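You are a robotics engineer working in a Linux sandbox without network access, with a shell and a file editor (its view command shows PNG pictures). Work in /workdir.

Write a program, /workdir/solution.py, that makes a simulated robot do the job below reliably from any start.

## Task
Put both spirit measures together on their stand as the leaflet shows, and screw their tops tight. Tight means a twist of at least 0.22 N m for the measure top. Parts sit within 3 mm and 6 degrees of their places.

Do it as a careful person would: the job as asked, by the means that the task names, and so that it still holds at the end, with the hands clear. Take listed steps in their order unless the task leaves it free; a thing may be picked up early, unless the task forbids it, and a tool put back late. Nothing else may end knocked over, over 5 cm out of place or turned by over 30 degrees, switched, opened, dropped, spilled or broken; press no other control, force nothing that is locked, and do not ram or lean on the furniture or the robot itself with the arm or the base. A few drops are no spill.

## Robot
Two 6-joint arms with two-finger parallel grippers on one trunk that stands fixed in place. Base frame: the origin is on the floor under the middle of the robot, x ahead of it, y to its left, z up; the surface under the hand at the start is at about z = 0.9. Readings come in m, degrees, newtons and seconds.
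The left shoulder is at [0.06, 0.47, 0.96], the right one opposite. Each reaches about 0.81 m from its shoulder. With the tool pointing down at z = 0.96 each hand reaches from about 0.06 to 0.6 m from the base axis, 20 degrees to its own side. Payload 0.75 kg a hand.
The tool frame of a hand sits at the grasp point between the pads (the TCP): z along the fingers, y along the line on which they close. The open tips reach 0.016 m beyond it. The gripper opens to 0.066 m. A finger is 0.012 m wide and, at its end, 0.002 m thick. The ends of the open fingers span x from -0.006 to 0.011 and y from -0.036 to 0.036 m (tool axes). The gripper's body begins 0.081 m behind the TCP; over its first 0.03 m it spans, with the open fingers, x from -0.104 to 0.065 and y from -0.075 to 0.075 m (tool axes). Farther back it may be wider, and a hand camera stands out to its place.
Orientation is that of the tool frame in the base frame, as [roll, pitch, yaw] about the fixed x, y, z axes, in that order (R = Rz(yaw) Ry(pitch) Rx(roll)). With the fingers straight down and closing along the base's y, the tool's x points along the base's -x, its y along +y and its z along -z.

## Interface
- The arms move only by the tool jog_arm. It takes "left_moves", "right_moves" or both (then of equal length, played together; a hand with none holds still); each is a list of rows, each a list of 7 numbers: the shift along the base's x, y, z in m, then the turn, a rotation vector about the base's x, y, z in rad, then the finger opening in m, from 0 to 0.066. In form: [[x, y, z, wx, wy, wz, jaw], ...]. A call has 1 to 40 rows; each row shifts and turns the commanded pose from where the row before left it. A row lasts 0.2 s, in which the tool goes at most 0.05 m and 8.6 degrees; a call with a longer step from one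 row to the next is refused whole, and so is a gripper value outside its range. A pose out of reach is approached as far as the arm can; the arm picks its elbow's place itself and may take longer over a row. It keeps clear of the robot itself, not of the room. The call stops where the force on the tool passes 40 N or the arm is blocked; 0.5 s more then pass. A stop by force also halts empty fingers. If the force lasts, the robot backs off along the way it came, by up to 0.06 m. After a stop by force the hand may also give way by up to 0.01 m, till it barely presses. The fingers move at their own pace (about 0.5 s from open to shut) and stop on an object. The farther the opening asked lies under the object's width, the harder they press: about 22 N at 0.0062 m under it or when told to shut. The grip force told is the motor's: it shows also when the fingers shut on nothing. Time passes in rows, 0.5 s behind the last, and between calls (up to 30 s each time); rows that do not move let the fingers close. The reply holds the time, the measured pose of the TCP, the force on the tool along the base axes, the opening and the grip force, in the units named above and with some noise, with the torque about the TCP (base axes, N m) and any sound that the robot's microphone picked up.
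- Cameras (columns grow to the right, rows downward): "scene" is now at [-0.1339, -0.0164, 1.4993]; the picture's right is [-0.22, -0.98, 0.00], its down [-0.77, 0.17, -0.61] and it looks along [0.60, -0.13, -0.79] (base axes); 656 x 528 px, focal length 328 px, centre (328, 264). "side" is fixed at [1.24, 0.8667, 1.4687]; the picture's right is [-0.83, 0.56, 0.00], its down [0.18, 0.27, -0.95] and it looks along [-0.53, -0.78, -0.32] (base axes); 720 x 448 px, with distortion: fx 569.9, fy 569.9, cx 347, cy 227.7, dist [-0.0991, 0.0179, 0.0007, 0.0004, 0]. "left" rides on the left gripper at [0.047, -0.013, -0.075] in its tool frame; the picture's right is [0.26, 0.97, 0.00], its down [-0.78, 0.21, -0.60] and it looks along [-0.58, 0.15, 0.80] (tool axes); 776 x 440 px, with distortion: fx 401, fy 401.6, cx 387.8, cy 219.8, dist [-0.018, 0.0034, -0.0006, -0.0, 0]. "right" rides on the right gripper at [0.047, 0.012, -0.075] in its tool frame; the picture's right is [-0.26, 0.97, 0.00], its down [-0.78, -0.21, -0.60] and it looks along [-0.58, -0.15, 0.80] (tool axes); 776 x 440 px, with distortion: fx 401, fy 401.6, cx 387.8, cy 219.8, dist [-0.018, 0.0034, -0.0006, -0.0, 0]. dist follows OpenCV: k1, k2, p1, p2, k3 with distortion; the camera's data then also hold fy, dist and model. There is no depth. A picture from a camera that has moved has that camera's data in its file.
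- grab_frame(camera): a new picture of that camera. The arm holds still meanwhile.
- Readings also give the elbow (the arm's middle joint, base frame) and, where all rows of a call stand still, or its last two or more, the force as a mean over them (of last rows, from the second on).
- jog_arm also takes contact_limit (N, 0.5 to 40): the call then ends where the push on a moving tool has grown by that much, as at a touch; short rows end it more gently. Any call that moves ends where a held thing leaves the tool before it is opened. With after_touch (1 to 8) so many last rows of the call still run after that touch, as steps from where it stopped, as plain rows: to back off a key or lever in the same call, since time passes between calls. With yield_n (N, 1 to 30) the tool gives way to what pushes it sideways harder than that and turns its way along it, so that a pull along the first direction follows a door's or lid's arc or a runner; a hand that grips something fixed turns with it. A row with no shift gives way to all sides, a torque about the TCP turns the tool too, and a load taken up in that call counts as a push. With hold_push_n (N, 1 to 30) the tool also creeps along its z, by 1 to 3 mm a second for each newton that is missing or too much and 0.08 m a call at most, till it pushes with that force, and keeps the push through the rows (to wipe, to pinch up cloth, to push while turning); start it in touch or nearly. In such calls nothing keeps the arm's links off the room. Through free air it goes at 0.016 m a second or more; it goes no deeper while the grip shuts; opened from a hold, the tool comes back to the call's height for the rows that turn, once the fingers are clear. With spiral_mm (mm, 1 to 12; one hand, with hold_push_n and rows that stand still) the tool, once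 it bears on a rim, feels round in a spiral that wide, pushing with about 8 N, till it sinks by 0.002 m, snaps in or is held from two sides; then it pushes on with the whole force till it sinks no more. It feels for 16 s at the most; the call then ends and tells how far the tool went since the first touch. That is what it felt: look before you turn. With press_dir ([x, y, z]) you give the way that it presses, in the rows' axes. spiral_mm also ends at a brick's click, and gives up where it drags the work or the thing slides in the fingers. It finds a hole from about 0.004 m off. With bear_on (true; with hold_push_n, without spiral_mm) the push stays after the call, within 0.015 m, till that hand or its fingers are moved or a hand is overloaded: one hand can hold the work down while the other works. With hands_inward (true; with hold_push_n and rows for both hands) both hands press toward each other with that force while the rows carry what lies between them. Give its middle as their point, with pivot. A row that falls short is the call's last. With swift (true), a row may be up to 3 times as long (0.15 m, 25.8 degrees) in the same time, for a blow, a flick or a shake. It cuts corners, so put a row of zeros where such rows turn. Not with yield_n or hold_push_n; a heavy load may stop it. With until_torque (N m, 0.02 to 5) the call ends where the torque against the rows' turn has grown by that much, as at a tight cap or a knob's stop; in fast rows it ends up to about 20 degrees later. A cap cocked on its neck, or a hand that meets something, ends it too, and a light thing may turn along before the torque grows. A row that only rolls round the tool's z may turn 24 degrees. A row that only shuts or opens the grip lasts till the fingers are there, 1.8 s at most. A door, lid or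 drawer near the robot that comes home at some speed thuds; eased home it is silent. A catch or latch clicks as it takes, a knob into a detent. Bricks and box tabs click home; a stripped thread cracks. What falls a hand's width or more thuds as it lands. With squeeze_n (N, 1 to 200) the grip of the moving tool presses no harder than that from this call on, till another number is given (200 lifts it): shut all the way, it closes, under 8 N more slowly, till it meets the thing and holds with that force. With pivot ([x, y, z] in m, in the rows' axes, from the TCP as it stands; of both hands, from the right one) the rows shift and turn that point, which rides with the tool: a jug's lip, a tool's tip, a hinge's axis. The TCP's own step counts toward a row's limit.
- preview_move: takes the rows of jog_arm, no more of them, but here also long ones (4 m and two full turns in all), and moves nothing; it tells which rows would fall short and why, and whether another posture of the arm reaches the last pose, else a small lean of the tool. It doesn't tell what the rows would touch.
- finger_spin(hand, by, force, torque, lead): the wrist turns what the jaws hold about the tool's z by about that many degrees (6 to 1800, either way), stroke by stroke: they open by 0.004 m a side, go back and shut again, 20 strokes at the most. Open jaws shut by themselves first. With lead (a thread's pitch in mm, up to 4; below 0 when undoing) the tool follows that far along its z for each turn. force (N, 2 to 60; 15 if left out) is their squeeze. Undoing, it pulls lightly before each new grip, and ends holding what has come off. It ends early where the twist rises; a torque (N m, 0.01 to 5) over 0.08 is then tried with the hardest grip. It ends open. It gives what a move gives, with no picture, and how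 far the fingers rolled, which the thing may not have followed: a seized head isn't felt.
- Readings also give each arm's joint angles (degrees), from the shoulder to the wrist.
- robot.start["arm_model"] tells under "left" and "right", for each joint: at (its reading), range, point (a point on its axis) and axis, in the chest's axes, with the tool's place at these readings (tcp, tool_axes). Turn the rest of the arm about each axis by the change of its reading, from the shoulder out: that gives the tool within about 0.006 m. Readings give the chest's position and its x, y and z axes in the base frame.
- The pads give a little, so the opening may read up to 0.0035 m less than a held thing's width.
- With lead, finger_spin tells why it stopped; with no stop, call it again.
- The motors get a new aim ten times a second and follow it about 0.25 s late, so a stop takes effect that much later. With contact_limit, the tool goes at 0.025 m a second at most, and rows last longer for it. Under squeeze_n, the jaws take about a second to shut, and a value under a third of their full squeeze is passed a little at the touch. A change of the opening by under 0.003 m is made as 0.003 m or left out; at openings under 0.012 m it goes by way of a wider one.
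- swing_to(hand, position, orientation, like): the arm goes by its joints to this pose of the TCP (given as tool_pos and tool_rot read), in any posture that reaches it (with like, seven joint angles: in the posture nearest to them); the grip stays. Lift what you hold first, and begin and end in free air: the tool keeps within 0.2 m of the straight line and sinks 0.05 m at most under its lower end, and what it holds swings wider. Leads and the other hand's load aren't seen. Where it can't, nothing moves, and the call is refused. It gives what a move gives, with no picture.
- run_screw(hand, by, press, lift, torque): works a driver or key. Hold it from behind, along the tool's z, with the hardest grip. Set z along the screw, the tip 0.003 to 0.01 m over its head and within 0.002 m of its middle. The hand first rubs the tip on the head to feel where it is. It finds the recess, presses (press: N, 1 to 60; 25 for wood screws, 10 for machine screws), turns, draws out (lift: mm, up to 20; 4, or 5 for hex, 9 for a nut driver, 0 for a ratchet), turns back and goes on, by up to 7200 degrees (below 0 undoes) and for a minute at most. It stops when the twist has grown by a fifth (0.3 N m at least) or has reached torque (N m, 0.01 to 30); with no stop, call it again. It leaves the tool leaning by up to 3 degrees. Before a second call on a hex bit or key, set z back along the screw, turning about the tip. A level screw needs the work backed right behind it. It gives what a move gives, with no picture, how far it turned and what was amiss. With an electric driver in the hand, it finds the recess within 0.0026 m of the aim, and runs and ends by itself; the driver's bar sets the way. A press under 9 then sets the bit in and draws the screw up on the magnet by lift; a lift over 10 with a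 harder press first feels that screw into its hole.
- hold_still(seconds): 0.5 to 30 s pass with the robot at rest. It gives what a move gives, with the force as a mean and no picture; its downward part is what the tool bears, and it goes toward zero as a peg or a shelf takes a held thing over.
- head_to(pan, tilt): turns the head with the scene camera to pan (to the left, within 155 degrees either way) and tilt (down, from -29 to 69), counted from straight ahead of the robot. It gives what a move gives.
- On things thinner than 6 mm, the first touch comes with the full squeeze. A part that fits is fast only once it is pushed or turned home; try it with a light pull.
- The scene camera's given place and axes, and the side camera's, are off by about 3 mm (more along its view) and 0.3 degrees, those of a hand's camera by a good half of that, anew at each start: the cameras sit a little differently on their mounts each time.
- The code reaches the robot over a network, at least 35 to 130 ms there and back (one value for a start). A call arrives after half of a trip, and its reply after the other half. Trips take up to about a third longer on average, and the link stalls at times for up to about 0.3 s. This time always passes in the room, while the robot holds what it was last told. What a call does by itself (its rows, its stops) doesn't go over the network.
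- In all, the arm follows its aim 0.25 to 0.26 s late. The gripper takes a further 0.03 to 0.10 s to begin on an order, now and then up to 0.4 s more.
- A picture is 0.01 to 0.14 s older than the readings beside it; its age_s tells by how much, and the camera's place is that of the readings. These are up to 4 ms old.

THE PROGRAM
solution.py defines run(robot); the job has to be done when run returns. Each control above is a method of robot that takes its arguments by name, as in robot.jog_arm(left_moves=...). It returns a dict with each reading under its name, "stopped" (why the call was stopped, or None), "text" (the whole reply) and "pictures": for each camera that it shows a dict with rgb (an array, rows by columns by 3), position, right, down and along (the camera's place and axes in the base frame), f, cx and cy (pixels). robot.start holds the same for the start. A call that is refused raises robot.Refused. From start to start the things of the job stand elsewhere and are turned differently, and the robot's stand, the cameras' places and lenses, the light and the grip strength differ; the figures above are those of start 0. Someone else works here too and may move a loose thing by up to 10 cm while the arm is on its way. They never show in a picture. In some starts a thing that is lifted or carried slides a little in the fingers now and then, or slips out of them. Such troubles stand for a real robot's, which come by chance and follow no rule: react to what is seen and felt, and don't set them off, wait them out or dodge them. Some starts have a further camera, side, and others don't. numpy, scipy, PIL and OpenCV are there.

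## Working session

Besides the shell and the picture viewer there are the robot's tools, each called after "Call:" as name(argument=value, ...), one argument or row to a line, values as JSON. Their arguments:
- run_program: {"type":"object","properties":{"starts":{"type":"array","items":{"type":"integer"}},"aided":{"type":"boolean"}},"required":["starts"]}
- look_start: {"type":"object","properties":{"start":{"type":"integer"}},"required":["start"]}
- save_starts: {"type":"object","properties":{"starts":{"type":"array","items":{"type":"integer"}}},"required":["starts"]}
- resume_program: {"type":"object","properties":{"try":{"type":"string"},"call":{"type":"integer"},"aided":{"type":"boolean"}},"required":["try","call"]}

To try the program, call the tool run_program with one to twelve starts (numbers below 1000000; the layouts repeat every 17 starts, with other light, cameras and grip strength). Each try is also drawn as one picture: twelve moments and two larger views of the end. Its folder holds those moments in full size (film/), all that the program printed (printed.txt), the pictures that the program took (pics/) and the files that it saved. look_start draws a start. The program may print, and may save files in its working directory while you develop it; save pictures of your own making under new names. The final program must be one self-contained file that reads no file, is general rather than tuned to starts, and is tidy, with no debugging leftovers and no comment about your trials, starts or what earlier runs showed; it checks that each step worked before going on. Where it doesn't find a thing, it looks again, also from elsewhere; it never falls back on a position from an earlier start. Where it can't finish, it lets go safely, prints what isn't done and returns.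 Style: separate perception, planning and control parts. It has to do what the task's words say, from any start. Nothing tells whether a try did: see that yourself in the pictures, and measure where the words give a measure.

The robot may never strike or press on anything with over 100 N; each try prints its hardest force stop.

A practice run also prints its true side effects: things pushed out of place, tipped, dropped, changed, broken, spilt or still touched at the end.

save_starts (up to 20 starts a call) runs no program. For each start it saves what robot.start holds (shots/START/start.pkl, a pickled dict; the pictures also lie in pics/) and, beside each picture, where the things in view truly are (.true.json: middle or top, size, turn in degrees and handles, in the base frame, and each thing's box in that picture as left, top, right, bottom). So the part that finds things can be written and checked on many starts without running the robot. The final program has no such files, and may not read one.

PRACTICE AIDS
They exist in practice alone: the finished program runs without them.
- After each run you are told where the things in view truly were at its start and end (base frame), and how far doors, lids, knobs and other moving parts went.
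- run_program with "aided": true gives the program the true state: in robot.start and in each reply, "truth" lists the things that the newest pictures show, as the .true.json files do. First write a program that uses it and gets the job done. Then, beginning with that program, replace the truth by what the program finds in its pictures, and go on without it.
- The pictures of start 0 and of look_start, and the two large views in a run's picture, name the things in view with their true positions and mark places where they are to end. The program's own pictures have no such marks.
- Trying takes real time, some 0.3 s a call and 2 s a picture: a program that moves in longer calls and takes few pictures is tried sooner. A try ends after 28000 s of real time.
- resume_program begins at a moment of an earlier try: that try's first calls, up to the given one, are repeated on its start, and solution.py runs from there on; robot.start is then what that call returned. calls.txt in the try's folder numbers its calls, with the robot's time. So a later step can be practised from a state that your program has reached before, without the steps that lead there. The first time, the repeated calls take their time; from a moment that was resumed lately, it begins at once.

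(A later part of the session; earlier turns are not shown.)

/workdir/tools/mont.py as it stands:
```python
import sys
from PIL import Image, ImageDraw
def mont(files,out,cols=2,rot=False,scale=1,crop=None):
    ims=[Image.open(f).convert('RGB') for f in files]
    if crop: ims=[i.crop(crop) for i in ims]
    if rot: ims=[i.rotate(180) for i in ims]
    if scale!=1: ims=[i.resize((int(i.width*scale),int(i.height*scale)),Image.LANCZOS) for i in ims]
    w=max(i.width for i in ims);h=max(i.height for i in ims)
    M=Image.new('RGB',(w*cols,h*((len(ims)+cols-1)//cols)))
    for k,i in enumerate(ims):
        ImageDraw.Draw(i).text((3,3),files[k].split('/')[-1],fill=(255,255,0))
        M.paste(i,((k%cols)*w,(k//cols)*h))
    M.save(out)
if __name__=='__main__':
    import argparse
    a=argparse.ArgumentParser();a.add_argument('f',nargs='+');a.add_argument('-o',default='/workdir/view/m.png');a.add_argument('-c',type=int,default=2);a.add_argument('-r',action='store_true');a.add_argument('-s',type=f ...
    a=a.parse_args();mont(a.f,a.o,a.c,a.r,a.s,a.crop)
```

```bash
cd /workdir; ls runs/006_start0 runs/006_start0/pics; cat runs/006_start0/log.txt;  python3 tools/mont.py -c 3 $(ls runs/006_start0/pics/*png | tail -n +5)
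```

```text
runs/006_start0:
calls.txt
film
film.png
log.txt
pics
printed.txt
solution.py

runs/006_start0/pics:
000_left.json
000_left.png
000_right.json
000_right.png
000_scene.json
000_scene.png
000_side.json
000_side.png
061_scene.json
061_scene.png
063_scene.json
063_scene.png
067_scene.json
067_scene.png
071_scene.json
071_scene.png
073_left.json
073_left.png
076_left.json
076_left.png
078_left.json
078_left.png
081_left.json
081_left.png
082_right.json
082_right.png
left [0.25 0.35 1.15] err [ 2.6 -1.5  3.8] [-0.4 -0.1  0.1] F [3.9, -2.1, 4.1] [32.0, -22.2, 0.0, 94.0, 0.3, 107.9, 32.1] None
right [ 0.3 -0.2  1.1] err [ 1.2  3.2 -4.8] [-0.9  0.6  0. ] F [6.0, 6.5, 4.8] [48.6, 2.1, 0.0, 80.7, -0.1, 98.3, 48.6] None
right [ 0.3 -0.2  1.1] err [ 1.7  2.3 -5.1] [-0.9  0.7 -0.1] F [5.0, 6.7, 2.2] [48.5, 2.1, 0.0, 80.9, -0.1, 98.2, 48.5] None
right [ 0.3 -0.2  1.1] err [ 1.6  2.2 -5.2] [-0.9  0.7 -0.1] F [3.8, 5.5, 3.2] [48.4, 2.0, 0.0, 80.9, -0.1, 98.2, 48.5] None
right [ 0.3 -0.2  1.1] err [ 1.6  2.1 -5.2] [-0.9  0.7 -0.1] F [3.9, 5.0, 3.2] [48.4, 2.0, 0.0, 80.9, -0.1, 98.2, 48.5] None
right [ 0.301 -0.2    1.1  ] err [ 1.1  1.7 -4.9] [-0.9  0.7 -0.1] F [3.6, 2.9, 1.5] [48.3, 2.0, 0.0, 80.9, -0.1, 98.2, 48.3] None
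right [ 0.302 -0.2    1.1  ] err [ 0.1  1.7 -4.9] [-0.9  0.7 -0.1] F [3.1, 4.1, 0.8] [48.3, 2.0, 0.0, 80.9, 0.0, 98.2, 48.3] None
right [ 0.303 -0.2    1.1  ] err [-0.6  1.3 -4.8] [-0.8  0.6 -0.1] F [1.4, 1.9, -0.1] [48.2, 2.0, 0.0, 80.9, 0.0, 98.2, 48.2] None
right [ 0.304 -0.2    1.1  ] err [-0.3  0.4 -4.8] [-0.8  0.6 -0.1] F [-0.9, 0.5, -1.8] [48.0, 2.0, 0.0, 80.9, 0.0, 98.2, 48.0] None
right [ 0.305 -0.2    1.1  ] err [-0.8  0.  -4.5] [-0.8  0.6 -0.1] F [-0.7, -1.4, -4.0] [47.9, 1.9, 0.0, 80.9, 0.0, 98.2, 47.9] None
right [ 0.304 -0.2    1.1  ] err [ 0.1 -0.2 -4.2] [-0.7  0.6 -0.1] F [0.6, 1.9, -0.7] [47.9, 1.9, 0.0, 80.9, 0.0, 98.2, 47.9] None
right [ 0.303 -0.2    1.1  ] err [ 1.1 -0.2 -4.1] [-0.7  0.5 -0.1] F [2.7, 1.6, -0.3] [47.9, 1.9, 0.0, 80.8, 0.0, 98.2, 47.9] None
right [ 0.302 -0.2    1.1  ] err [ 2.  -0.1 -4. ] [-0.7  0.5  0. ] F [1.6, 1.7, 1.0] [47.9, 1.9, 0.0, 80.8, 0.0, 98.2, 47.9] None
right [ 0.301 -0.2    1.1  ] err [ 2.3  0.8 -3.9] [-0.7  0.5  0. ] F [4.0, 4.5, 3.0] [48.1, 1.9, 0.0, 80.9, 0.0, 98.2, 48.1] None
right [ 0.3 -0.2  1.1] err [ 2.8  1.1 -3.9] [-0.7  0.5  0. ] F [4.8, 4.2, 3.6] [48.2, 1.9, 0.0, 80.9, 0.0, 98.1, 48.2] None
right [ 0.299 -0.2    1.1  ] err [ 2.9  1.2 -4.7] [-0.8  0.6  0. ] F [5.4, 7.1, 4.4] [48.3, 1.9, 0.0, 81.0, 0.0, 98.1, 48.3] None
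right [ 0.302 -0.2    1.1  ] err [ 0.   1.  -4.7] [-0.8  0.6 -0.1] F [0.4, 1.4, -0.3] [48.3, 1.8, 0.0, 81.0, 0.0, 98.1, 48.3] None
right [ 0.305 -0.2    1.1  ] err [-1.  -0.2 -3.6] [-0.6  0.5 -0.1] F [-2.8, -1.8, -5.6] [47.9, 1.8, 0.0, 80.9, 0.0, 98.1, 47.9] None
right [ 0.302 -0.2    1.1  ] err [ 2.  -0.1 -3.4] [-0.6  0.5  0. ] F [0.8, 0.9, -0.5] [47.9, 1.8, 0.0, 80.8, 0.0, 98.1, 47.9] None
right [ 0.299 -0.2    1.1  ] err [ 3.2  1.2 -4.3] [-0.7  0.6  0. ] F [6.2, 5.6, 4.2] [48.3, 1.8, 0.0, 81.0, 0.0, 98.1, 48.3] None
right [ 0.299 -0.199  1.1  ] err [ 2.4  0.4 -4.4] [-0.7  0.6  0. ] F [4.2, 4.1, 3.7] [48.4, 1.8, 0.0, 81.0, 0.0, 98.1, 48.4] None
right [ 0.299 -0.198  1.1  ] err [ 1.6  0.2 -4.2] [-0.7  0.6  0. ] F [3.3, 3.4, 2.1] [48.6, 1.8, 0.0, 81.1, 0.0, 98.1, 48.5] None
right [ 0.299 -0.197  1.1  ] err [ 1.5 -0.8 -4.1] [-0.7  0.5  0. ] F [2.8, 1.7, 0.1] [48.6, 1.8, 0.0, 81.1, 0.0, 98.1, 48.5] None
right [ 0.299 -0.196  1.1  ] err [ 0.8 -1.3 -4.1] [-0.7  0.5  0. ] F [0.8, -1.0, -0.9] [48.7, 1.7, 0.0, 81.0, 0.0, 98.1, 48.7] None
right [ 0.299 -0.195  1.1  ] err [ 0.1 -1.5 -3.9] [-0.7  0.5  0. ] F [-1.6, -1.8, -3.2] [48.9, 1.7, 0.0, 81.0, 0.0, 98.1, 48.8] None
right [ 0.299 -0.196  1.1  ] err [ 0.1 -0.4 -3.7] [-0.6  0.5  0. ] F [0.0, 0.4, -1.2] [48.9, 1.7, 0.0, 81.0, 0.0, 98.1, 48.8] None
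right [ 0.299 -0.197  1.1  ] err [ 0.4  0.4 -3.6] [-0.6  0.5  0. ] F [1.5, 2.8, 1.6] [48.8, 1.7, 0.0, 81.0, 0.0, 98.1, 48.8] None
right [ 0.299 -0.198  1.1  ] err [ 0.4  1.3 -3.6] [-0.6  0.4  0. ] F [1.2, 2.7, 1.4] [48.8, 1.7, 0.0, 81.0, 0.0, 98.1, 48.8] None
right [ 0.299 -0.199  1.1  ] err [ 1.   1.7 -3.4] [-0.6  0.4  0. ] F [2.3, 4.2, 2.8] [48.7, 1.7, 0.0, 81.0, 0.0, 98.1, 48.7] None
right [ 0.299 -0.2    1.1  ] err [ 1.3  2.4 -3.4] [-0.6  0.5  0. ] F [4.1, 5.0, 2.8] [48.6, 1.7, 0.0, 81.0, 0.0, 98.1, 48.6] None
right [ 0.299 -0.201  1.1  ] err [ 1.5  2.9 -3.6] [-0.6  0.5 -0.1] F [3.8, 4.2, 2.2] [48.5, 1.7, 0.0, 81.0, 0.0, 98.1, 48.5] None
right [ 0.299 -0.198  1.1  ] err [ 1.4 -0.1 -3.5] [-0.6  0.5  0. ] F [0.7, 1.0, -1.7] [48.5, 1.6, 0.0, 81.1, 0.0, 98.1, 48.5] None
right [ 0.299 -0.195  1.1  ] err [ 0.5 -1.5 -2.3] [-0.4  0.3  0. ] F [-3.0, -2.6, -4.5] [48.8, 1.6, 0.0, 80.8, 0.0, 98.1, 48.8] None
right [ 0.299 -0.198  1.1  ] err [ 0.6  1.5 -2.1] [-0.3  0.4  0. ] F [2.0, 2.4, 2.2] [48.7, 1.6, 0.0, 80.8, 0.1, 98.1, 48.7] None
right [ 0.299 -0.201  1.1  ] err [ 1.5  2.5 -3.9] [-0.6  0.6 -0.1] F [4.1, 5.8, 4.1] [48.4, 1.6, 0.0, 81.2, 0.1, 98.1, 48.4] None
right [ 0.299 -0.201  1.101] err [ 1.9  2.  -4.9] [-0.6  0.6 -0.1] F [3.1, 4.3, 0.4] [48.3, 1.6, 0.0, 81.2, 0.1, 98.1, 48.3] None
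right [ 0.299 -0.201  1.102] err [ 1.8  1.7 -5.6] [-0.6  0.6 -0.1] F [1.1, 1.8, 0.0] [48.3, 1.6, 0.0, 81.2, 0.1, 98.1, 48.3] None
right [ 0.299 -0.201  1.103] err [ 1.4  1.2 -6.4] [-0.7  0.7 -0.1] F [0.4, 0.8, -3.6] [48.3, 1.6, 0.0, 81.2, 0.1, 98.3, 48.3] None
right [ 0.299 -0.201  1.104] err [ 0.9  1.2 -6.4] [-0.7  0.8 -0.1] F [-1.6, -1.3, -4.1] [48.3, 1.5, 0.0, 81.0, 0.1, 98.5, 48.3] None
right [ 0.299 -0.201  1.105] err [ 0.9  0.8 -6.5] [-0.7  0.8 -0.1] F [-1.0, -1.6, -4.2] [48.3, 1.5, 0.0, 80.8, 0.1, 98.7, 48.3] None
right [ 0.299 -0.201  1.104] err [ 1.   0.8 -5.1] [-0.7  0.8 -0.1] F [0.5, 0.7, -1.5] [48.3, 1.5, 0.0, 80.8, 0.1, 98.8, 48.3] None
right [ 0.299 -0.201  1.103] err [ 1.1  0.9 -4. ] [-0.7  0.7 -0.1] F [2.9, 4.1, 1.2] [48.3, 1.5, 0.0, 80.8, 0.1, 98.7, 48.3] None
right [ 0.299 -0.201  1.102] err [ 1.4  1.3 -3. ] [-0.5  0.6 -0.1] F [3.9, 4.3, 3.7] [48.3, 1.5, 0.0, 80.8, 0.1, 98.5, 48.3] None
right [ 0.299 -0.201  1.101] err [ 1.6  1.5 -2.5] [-0.4  0.5 -0.1] F [5.2, 5.7, 4.5] [48.3, 1.5, 0.0, 80.9, 0.1, 98.3, 48.3] None
right [ 0.299 -0.201  1.1  ] err [ 1.3  1.4 -2.7] [-0.5  0.6 -0.1] F [4.0, 5.5, 3.8] [48.3, 1.5, 0.0, 81.1, 0.2, 98.2, 48.3] None
right [ 0.299 -0.201  1.099] err [ 1.4  1.4 -2.7] [-0.5  0.6 -0.1] F [4.8, 6.0, 3.5] [48.3, 1.4, 0.0, 81.4, 0.2, 98.0, 48.3] None
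right [ 0.299 -0.201  1.102] err [ 1.1  1.1 -5.9] [-0.6  0.7 -0.1] F [-1.4, -1.0, -3.7] [48.3, 1.4, 0.0, 81.4, 0.2, 98.1, 48.3] None
right [ 0.299 -0.201  1.105] err [ 0.6  0.5 -6.4] [-0.6  0.7 -0.1] F [-0.5, -1.5, -4.0] [48.3, 1.4, 0.0, 81.0, 0.2, 98.6, 48.3] None
right [ 0.299 -0.201  1.102] err [ 0.6  0.5 -3.2] [-0.6  0.7 -0.1] F [2.7, 2.7, 2.5] [48.3, 1.4, 0.0, 80.9, 0.2, 98.7, 48.3] None
right [ 0.299 -0.201  1.099] err [ 1.3  1.1 -1.6] [-0.5  0.6 -0.1] F [4.7, 5.2, 3.9] [48.3, 1.4, 0.0, 81.2, 0.2, 98.1, 48.3] None
right [ 0.25 -0.2   1.2 ] err [ 1.4 -0.5  0. ] [ 0.1  0.1 -0. ] F [-2.3, -5.5, -7.3] [54.5, 1.2, 0.0, 60.8, 0.2, 118.1, 54.6] None
right [ 0.25 -0.2   1.2 ] err [-1.1 -0.7  3.3] [-0.1  1.2 -0.5] F [-4.1, -6.1, -7.6] [54.4, 1.9, 0.0, 59.2, 1.1, 119.8, -34.7] None
right [ 0.25 -0.2   1.2 ] err [ 2.   2.6 -0.6] [-0.   0.2  0.4] F [4.3, 5.5, 7.5] [54.7, 1.9, 0.0, 59.9, 0.2, 118.4, 54.4] None
right [ 0.25 -0.2   1.2 ] err [0.1 0.1 2.5] [-1.2 -0.5  0.5] F [-4.0, -6.6, -8.1] [55.5, 1.9, 0.0, 59.3, -1.2, 119.4, 144.4] None
right [ 0.25 -0.2   1.2 ] err [1.8 3.2 0.5] [-0.   0.  -0.2] F [1.4, 2.2, 2.9] [54.9, 1.9, 0.0, 59.8, 0.0, 118.4, 55.1] None
right [ 0.3  -0.2   1.15] err [-0.9 -1.8  7.8] [-0.2 -0.1  0.4] F [-0.1, 0.8, 2.3] [21.7, -19.0, 0.0, 109.9, 58.3, 71.3, -79.9] None
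left [0.3  0.1  1.15] err [-3.6  3.2  0.4] [ 0.6  1.  -0.8] F [-5.0, 2.4, -3.1] [39.0, -9.3, 0.0, 101.9, 54.6, 56.8, -70.0] None
right [ 0.3  -0.15  1.1 ] err [-1.6 -2.9  3. ] [ 0.3 -0.1  0.2] F [-3.3, -6.4, -5.3] [53.0, 8.0, 0.0, 71.6, 0.1, 100.1, 52.8] None
right [ 0.3  -0.15  1.1 ] err [-1.7 -2.3  2.9] [-0.1  1.3 -0.3] F [-2.9, -2.7, -2.0] [52.7, 8.9, 0.0, 70.4, 1.0, 101.6, -36.9] None
right [ 0.3  -0.15  1.1 ] err [ 0.3 -0.2  0. ] [-0.2 -0.   0.2] F [1.2, 1.4, 1.0] [53.1, 8.9, 0.0, 71.0, -0.1, 100.3, 52.9] None
```

View /workdir/view/m.png

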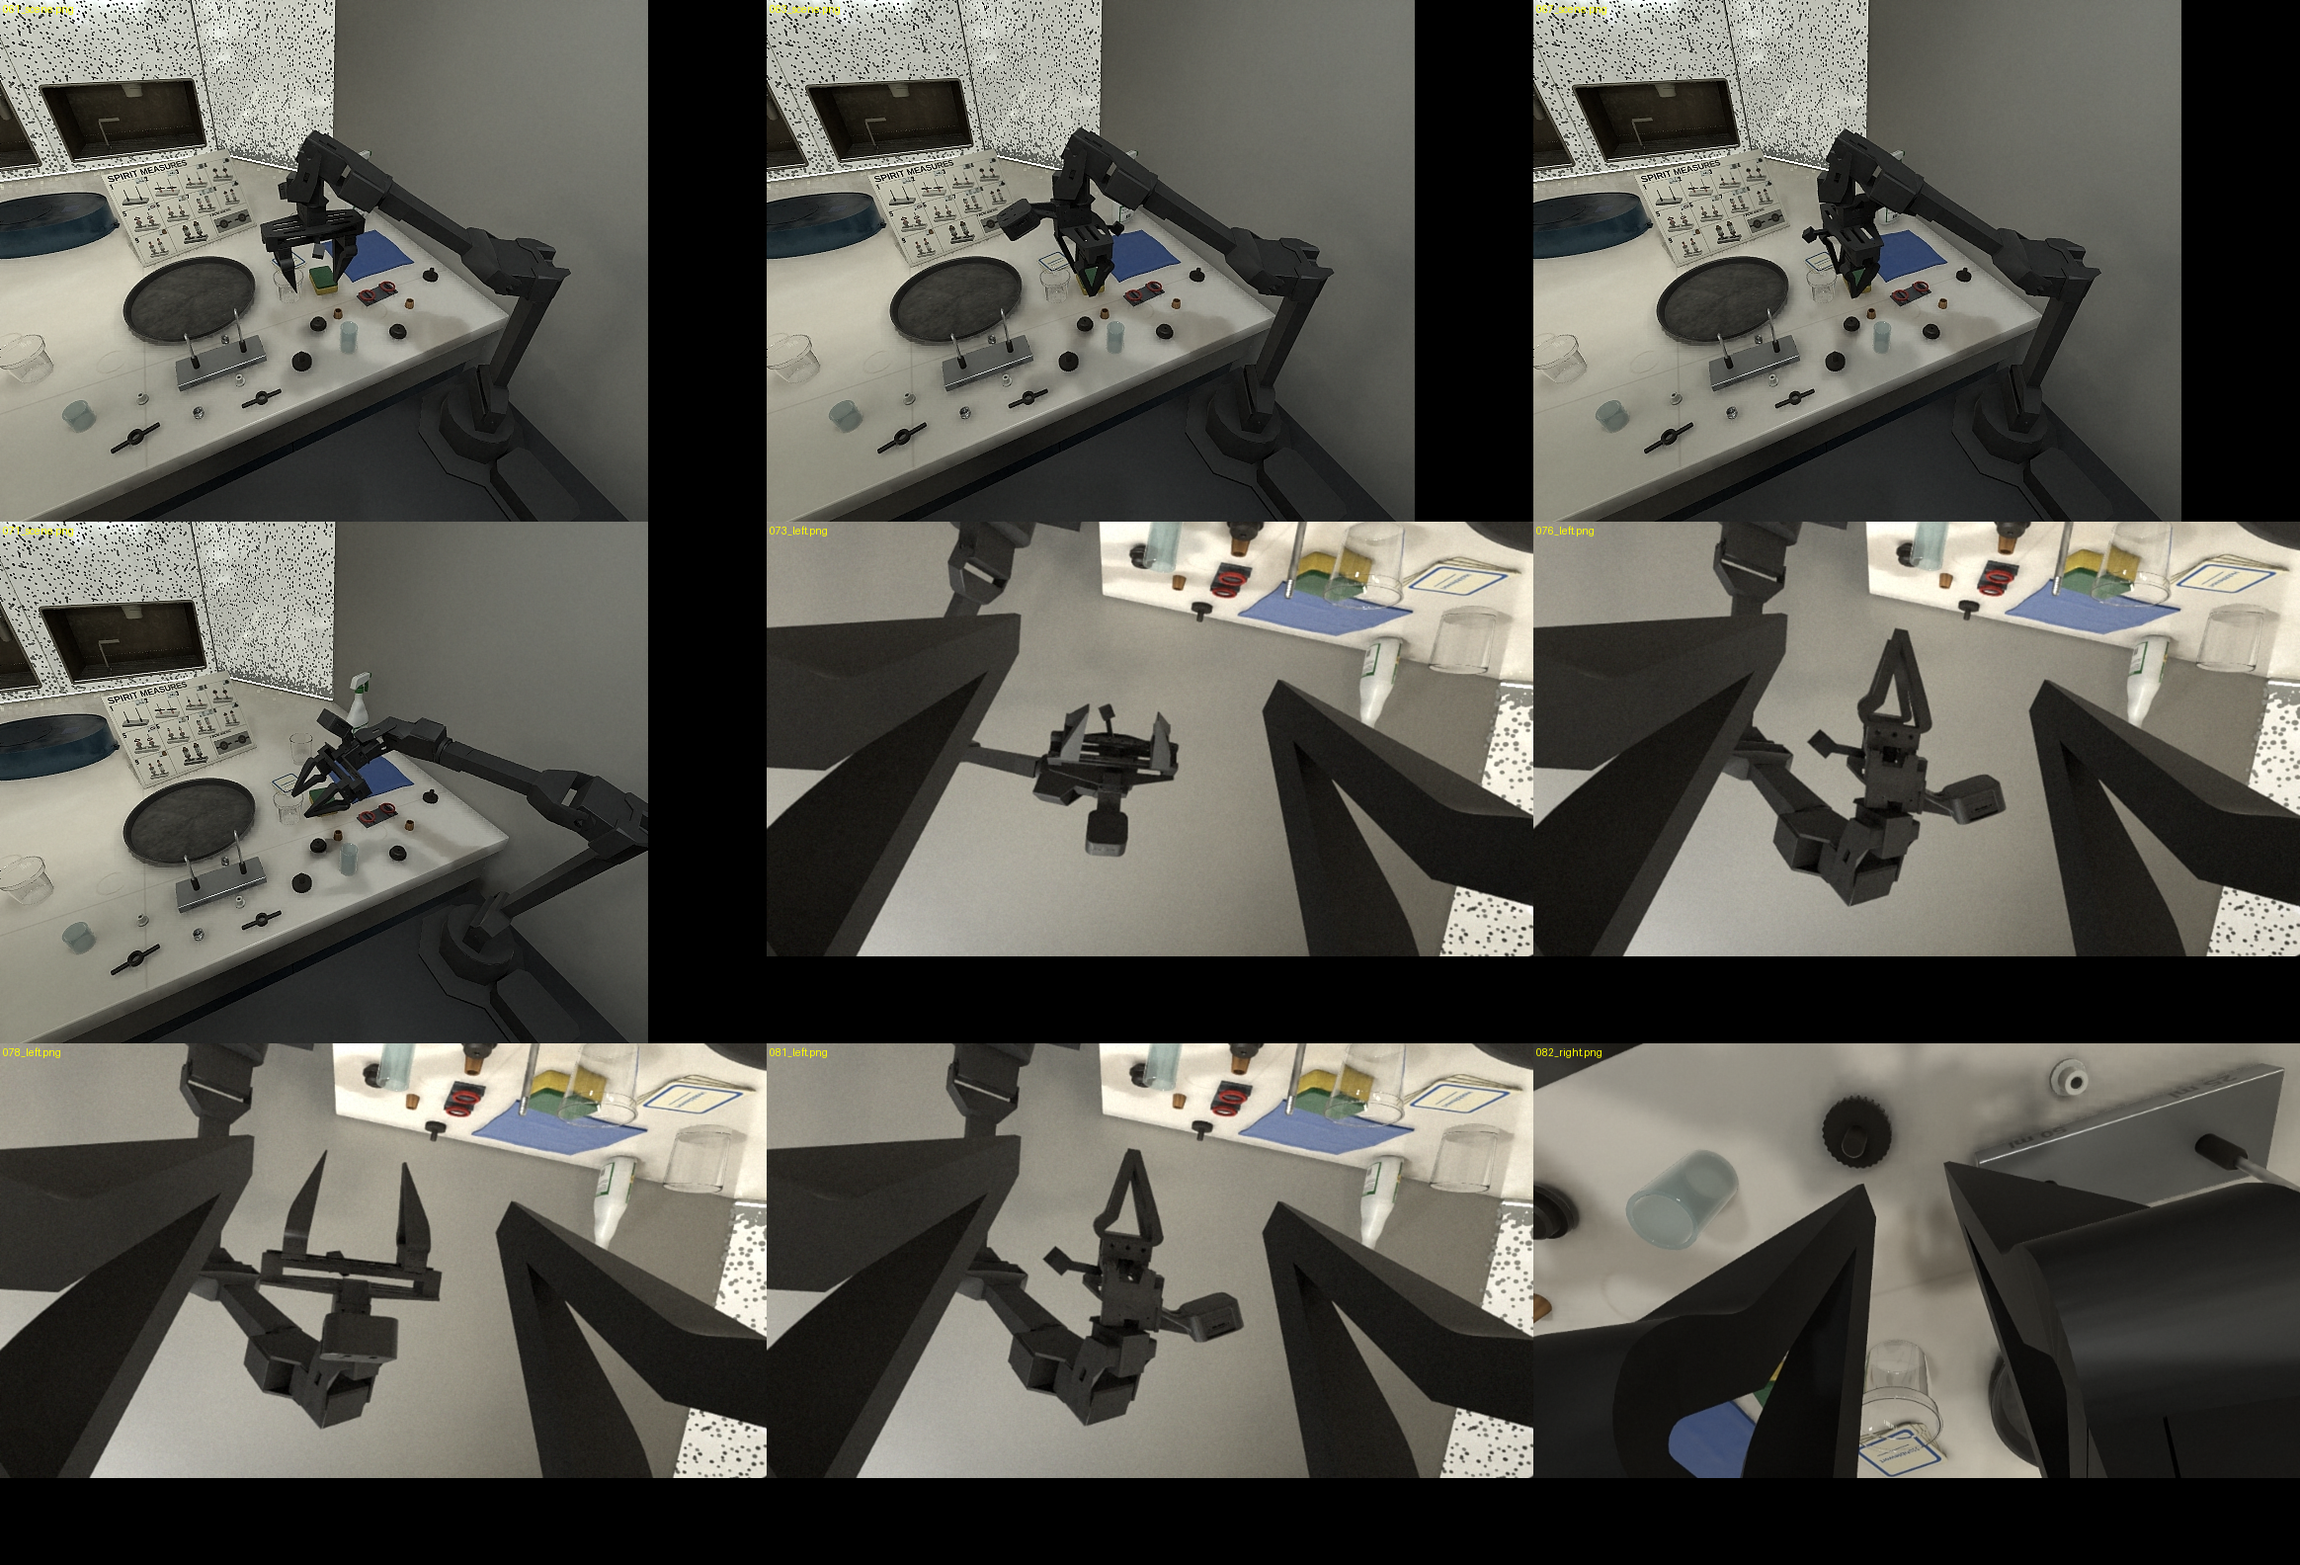

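```bash
cd /workdir; python3 -c "
import pickle,numpy as np
from scipy.spatial.transform import Rotation as Rot
np.set_printoptions(precision=3,suppress=True,linewidth=200)
for s in range(17):
    d=pickle.load(open(f'shots/{s}/start.pkl','rb'))
    o=[]
    for h in ('left','right'):
        c=d['pictures'][h];R=Rot.from_euler('xyz',d[h+'_tool_rot'],degrees=True).as_matrix()
        o+=[R.T@(c['position']-d[h+'_tool_pos']),R.T@c['along'],c['f'],c['rgb'].shape[:2],round(c['dist'][0],3)]
    c=d['pictures']['scene']
    print(s,*o,c['f'],c['position'],'dist' in c,'side' in d['pictures'],d['chest position'][2], d['arm_model']['left']['point'][1])
"
cat > solution.py <<'E'
import numpy as np, time, os, sys, pickle
from scipy.spatial.transform import Rotation as Rot
def pose(r,h): return np.array(r[h+'_tool_pos']),Rot.from_euler('xyz',r[h+'_tool_rot'],degrees=True)
LOG=[]
class A:
    def __init__(s,robot,h):
        s.robot=robot;s.h=h;s.p,s.R=pose(robot.start,h)
    def go(s,p,R=None,jaw=0.066,extra=1):
        R=s.R if R is None else R
        d=np.array(p)-s.p; w=(R*s.R.inv()).as_rotvec()
        n=int(max(np.linalg.norm(d)/0.03,np.linalg.norm(w)/0.13))+1
        rows=[list(d/n)+list(w/n)+[jaw]]*n+[[0]*6+[jaw]]*extra
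        s.r=s.robot.jog_arm(**{s.h+'_moves':rows})
        s.p=np.array(p,float);s.R=R
        if s.r['stopped'] or 'out of reach' in s.r['text']: print(p,s.r['stopped'],'reach')
    def shot(s,tag):
        g=s.robot.grab_frame(camera=s.h)
        LOG.append(dict(tag=tag,hand=s.h,reading=s.r,pic=g['pictures'][s.h],cmd=(s.p,s.R.as_matrix())))
def run(robot):
    D=Rot.from_euler('xyz',[180,0,180],degrees=True)
    Z=lambda a:Rot.from_euler('z',a,degrees=True)
    Y=lambda a:Rot.from_euler('y',a,degrees=True)
    a=A(robot,'right');l=A(robot,'left')
    l.go((.2,.4,1.15),D)
    for tag,x,y,top,yaw in [('bar',.273,-.088,.912,0),('top',.321,-.196,.936,0),('body',.299,-.445,.926,0),('tall',.318,-.314,.968,0),('cork',.373,-.537,.921,0),('ring',.446,-.445,.918,0)]:
        a.go((a.p[0],a.p[1],1.06),D);a.go((x,y,1.06),D)
        a.go((x+.0,y,top+.03),D);a.shot(tag)
        a.go((x-.005,y,top+.03),Y(-25)*D);a.shot(tag)
        a.go((x+.015,y,top+.03),Y(25)*D);a.shot(tag)
    a.go((a.p[0],a.p[1],1.1),D)
    for p,R in [((.39,-.08,1.1),D),((.39,-.03,1.1),Y(15)*D),((.33,-.08,1.02),Y(-25)*D),((.35,-.08,1.0),Y(-40)*D),((.35,-.08,1.05),Y(-50)*D),((.33,-.03,1.02),Y(-40)*D),((.35,.02,1.02),Y(-50)*D),((.3,-.1,1.1),D),((.2,-.4,1.15),D)]:
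        a.go(p,R);a.shot('stand')
    for tag,x,y,top,yaw in [('spring',.292,.034,.918,0),('plunger',.375,.136,.92,0),('short',.373,.24,.942,0)]:
        l.go((l.p[0],l.p[1],1.08),D);l.go((x,y,1.08),D)
        l.go((x+.0,y,top+.025),D);l.shot(tag)
        l.go((x-.005,y,top+.025),Y(-25)*D);l.shot(tag)
        l.go((x+.01,y,top+.025),Y(20)*D);l.shot(tag)
    pickle.dump(LOG,open('log.pkl','wb'))
E
```

```text
0 [ 0.047 -0.013 -0.076] [-0.576  0.154  0.803] 401.0 (440, 776) -0.018 [ 0.046  0.012 -0.075] [-0.577 -0.153  0.802] 401.0 (440, 776) -0.018 327.9 [-0.134 -0.016  1.499] False True 0.96 [0.06, 0.47, 0.0]
1 [ 0.047 -0.012 -0.076] [-0.577  0.152  0.803] 401.0 (440, 776) -0.018 [ 0.047  0.013 -0.075] [-0.578 -0.153  0.802] 401.0 (440, 776) -0.018 298.7 [-0.134 -0.006  1.498] False True 0.9601 [0.06, 0.47, 0.0]
2 [ 0.046 -0.012 -0.076] [-0.577  0.153  0.803] 401.0 (440, 776) -0.018 [ 0.047  0.013 -0.075] [-0.577 -0.154  0.802] 401.0 (440, 776) -0.018 253.8 [-0.124 -0.009  1.513] False True 0.96 [0.06, 0.47, 0.0]
3 [ 0.047 -0.012 -0.076] [-0.577  0.153  0.802] 401.0 (440, 776) -0.018 [ 0.047  0.013 -0.075] [-0.577 -0.154  0.803] 401.0 (440, 776) -0.018 287.3 [-0.124 -0.001  1.512] False True 0.9602 [0.06, 0.47, 0.0]
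4 [ 0.047 -0.013 -0.076] [-0.578  0.153  0.802] 401.0 (440, 776) -0.018 [ 0.046  0.012 -0.075] [-0.577 -0.152  0.802] 401.0 (440, 776) -0.018 334.5 [-0.131 -0.015  1.504] False True 0.96 [0.06, 0.47, 0.0]
5 [ 0.048 -0.013 -0.076] [-0.577  0.155  0.802] 401.0 (440, 776) -0.018 [ 0.048  0.012 -0.075] [-0.578 -0.15   0.802] 401.0 (440, 776) -0.018 259.9 [-0.139 -0.018  1.494] False True 0.96 [0.06, 0.47, 0.0]
6 [ 0.047 -0.012 -0.076] [-0.577  0.153  0.802] 401.0 (440, 776) -0.018 [ 0.047  0.013 -0.075] [-0.577 -0.154  0.802] 401.0 (440, 776) -0.018 297.0 [-0.125 -0.017  1.513] False True 0.9601 [0.06, 0.47, 0.0]
7 [ 0.048 -0.012 -0.076] [-0.578  0.154  0.802] 401.0 (440, 776) -0.018 [ 0.048  0.013 -0.075] [-0.578 -0.151  0.802] 401.0 (440, 776) -0.018 263.9 [-0.14  -0.013  1.491] False True 0.96 [0.06, 0.47, 0.0]
8 [ 0.047 -0.013 -0.076] [-0.577  0.152  0.802] 401.0 (440, 776) -0.018 [ 0.047  0.012 -0.075] [-0.576 -0.153  0.803] 401.0 (440, 776) -0.018 298.8 [-0.126 -0.016  1.511] False True 0.9601 [0.06, 0.47, 0.0]
9 [ 0.046 -0.013 -0.076] [-0.575  0.152  0.804] 401.0 (440, 776) -0.018 [ 0.046  0.013 -0.075] [-0.576 -0.153  0.803] 401.0 (440, 776) -0.018 289.4 [-0.137 -0.009  1.494] False True 0.9599 [0.06, 0.47, 0.0]
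10 [ 0.047 -0.012 -0.076] [-0.577  0.152  0.803] 401.0 (440, 776) -0.018 [ 0.047  0.013 -0.075] [-0.577 -0.153  0.802] 401.0 (440, 776) -0.018 263.2 [-0.14  -0.008  1.49 ] False True 0.9599 [0.06, 0.47, 0.0]
11 [ 0.047 -0.012 -0.076] [-0.575  0.152  0.804] 401.0 (440, 776) -0.018 [ 0.046  0.013 -0.075] [-0.575 -0.154  0.803] 401.0 (440, 776) -0.018 287.9 [-0.126 -0.013  1.51 ] False True 0.9599 [0.06, 0.47, 0.0]
12 [ 0.047 -0.012 -0.076] [-0.576  0.153  0.803] 401.0 (440, 776) -0.018 [ 0.047  0.013 -0.075] [-0.576 -0.154  0.803] 401.0 (440, 776) -0.018 271.8 [-0.138 -0.003  1.492] False True 0.9599 [0.06, 0.47, 0.0]
13 [ 0.046 -0.012 -0.076] [-0.577  0.152  0.803] 401.0 (440, 776) -0.018 [ 0.047  0.013 -0.075] [-0.578 -0.154  0.802] 401.0 (440, 776) -0.018 255.8 [-0.137 -0.016  1.496] False True 0.9602 [0.06, 0.47, 0.0]
14 [ 0.048 -0.012 -0.076] [-0.578  0.155  0.801] 401.0 (440, 776) -0.018 [ 0.048  0.012 -0.075] [-0.579 -0.151  0.801] 401.0 (440, 776) -0.018 286.2 [-0.134 -0.011  1.498] False True 0.96 [0.06, 0.47, 0.0]
15 [ 0.048 -0.012 -0.076] [-0.576  0.151  0.804] 401.0 (440, 776) -0.018 [ 0.048  0.012 -0.075] [-0.576 -0.153  0.803] 401.0 (440, 776) -0.018 310.7 [-0.124 -0.004  1.512] False True 0.9601 [0.06, 0.47, 0.0]
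16 [ 0.047 -0.013 -0.076] [-0.577  0.155  0.802] 401.0 (440, 776) -0.018 [ 0.047  0.012 -0.075] [-0.578 -0.152  0.801] 401.0 (440, 776) -0.018 262.3 [-0.132 -0.013  1.501] False True 0.9598 [0.06, 0.47, 0.0]
```

Call:
run_program(
  starts=[0],
)

```text
start 0: the program ran to its end; ended at 104 s after 92 calls; force stops 0; side effects: none; picture: runs/007_start0/film.png
truly, at the start (base frame, m): measure stand middle [0.395, -0.03, 0.976], turned -90.0 degrees; push bar middle [0.273, -0.088, 0.906], turned 91.0 degrees; spring middle [0.292, 0.034, 0.909], turned -45.0 degrees; valve body middle [0.406, -0.276, 0.913], turned 10.0 degrees; seal ring middle [0.446, -0.445, 0.915], turned -83.0 degrees; plunger middle [0.331, -0.056, 0.91], turned -19.0 degrees; short chamber middle [0.373, 0.24, 0.921], turned -84.0 degrees; cork collar middle [0.421, -0.34, 0.91], turned 56.0 degrees; push bar middle [0.295, 0.147, 0.906], turned 103.0 degrees; spring middle [0.458, -0.049, 0.909], turned 164.0 degrees; valve body middle [0.299, -0.445, 0.913], turned 28.0 degrees; seal ring middle [0.455, -0.52, 0.915], turned -83.0 degrees; plunger middle [0.375, 0.136, 0.91], turned 156.0 degrees; tall chamber middle [0.318, -0.314, 0.934], turned -174.0 degrees; cork collar middle [0.373, -0.537, 0.91], turned 13.0 degrees; measure top middle [0.321, -0.196, 0.918], turned 18.0 degrees
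truly, at the end (base frame, m): measure stand middle [0.395, -0.03, 0.976], turned -90.0 degrees; push bar middle [0.265, -0.01, 0.906], turned 92.0 degrees; spring middle [0.292, 0.034, 0.909], turned -45.0 degrees; valve body middle [0.406, -0.276, 0.913], turned 10.0 degrees; seal ring middle [0.446, -0.445, 0.915], turned -83.0 degrees; plunger middle [0.331, -0.056, 0.91], turned -19.0 degrees; short chamber middle [0.373, 0.24, 0.921], turned -84.0 degrees; cork collar middle [0.421, -0.34, 0.91], turned 56.0 degrees; push bar middle [0.295, 0.147, 0.906], turned 103.0 degrees; spring middle [0.458, -0.049, 0.909], turned 164.0 degrees; valve body middle [0.299, -0.445, 0.913], turned 28.0 degrees; seal ring middle [0.455, -0.52, 0.915], turned -83.0 degrees; plunger middle [0.375, 0.136, 0.91], turned 156.0 degrees; tall chamber middle [0.318, -0.314, 0.934], turned -174.0 degrees; cork collar middle [0.373, -0.537, 0.91], turned 13.0 degrees; measure top middle [0.321, -0.196, 0.918], turned 18.0 degrees
(0.39, -0.08, 1.1) None reach
(0.39, -0.03, 1.1) None reach
```

```bash
cd /workdir; python3 -c "
import pickle,numpy as np
from PIL import Image
L=pickle.load(open('runs/007_start0/log.pkl','rb'))
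P=[l for l in L if l['tag']!='stand']
M=Image.new('RGB',(9*250,3*300))
for i,l in enumerate(P):
    x=260 if l['hand']=='right' else 266
    M.paste(Image.fromarray(l['pic']['rgb']).crop((x,0,x+250,300)),((i//3)*250,(i%3)*300))
M.save('view/a.png')
P=[l for l in L if l['tag']=='stand'][:8]
M=Image.new('RGB',(2*776,4*440))
for i,l in enumerate(P): M.paste(Image.fromarray(l['pic']['rgb']),((i%2)*776,(i//2)*440))
M.save('view/b.png')
"
```

```text
(no output)
```

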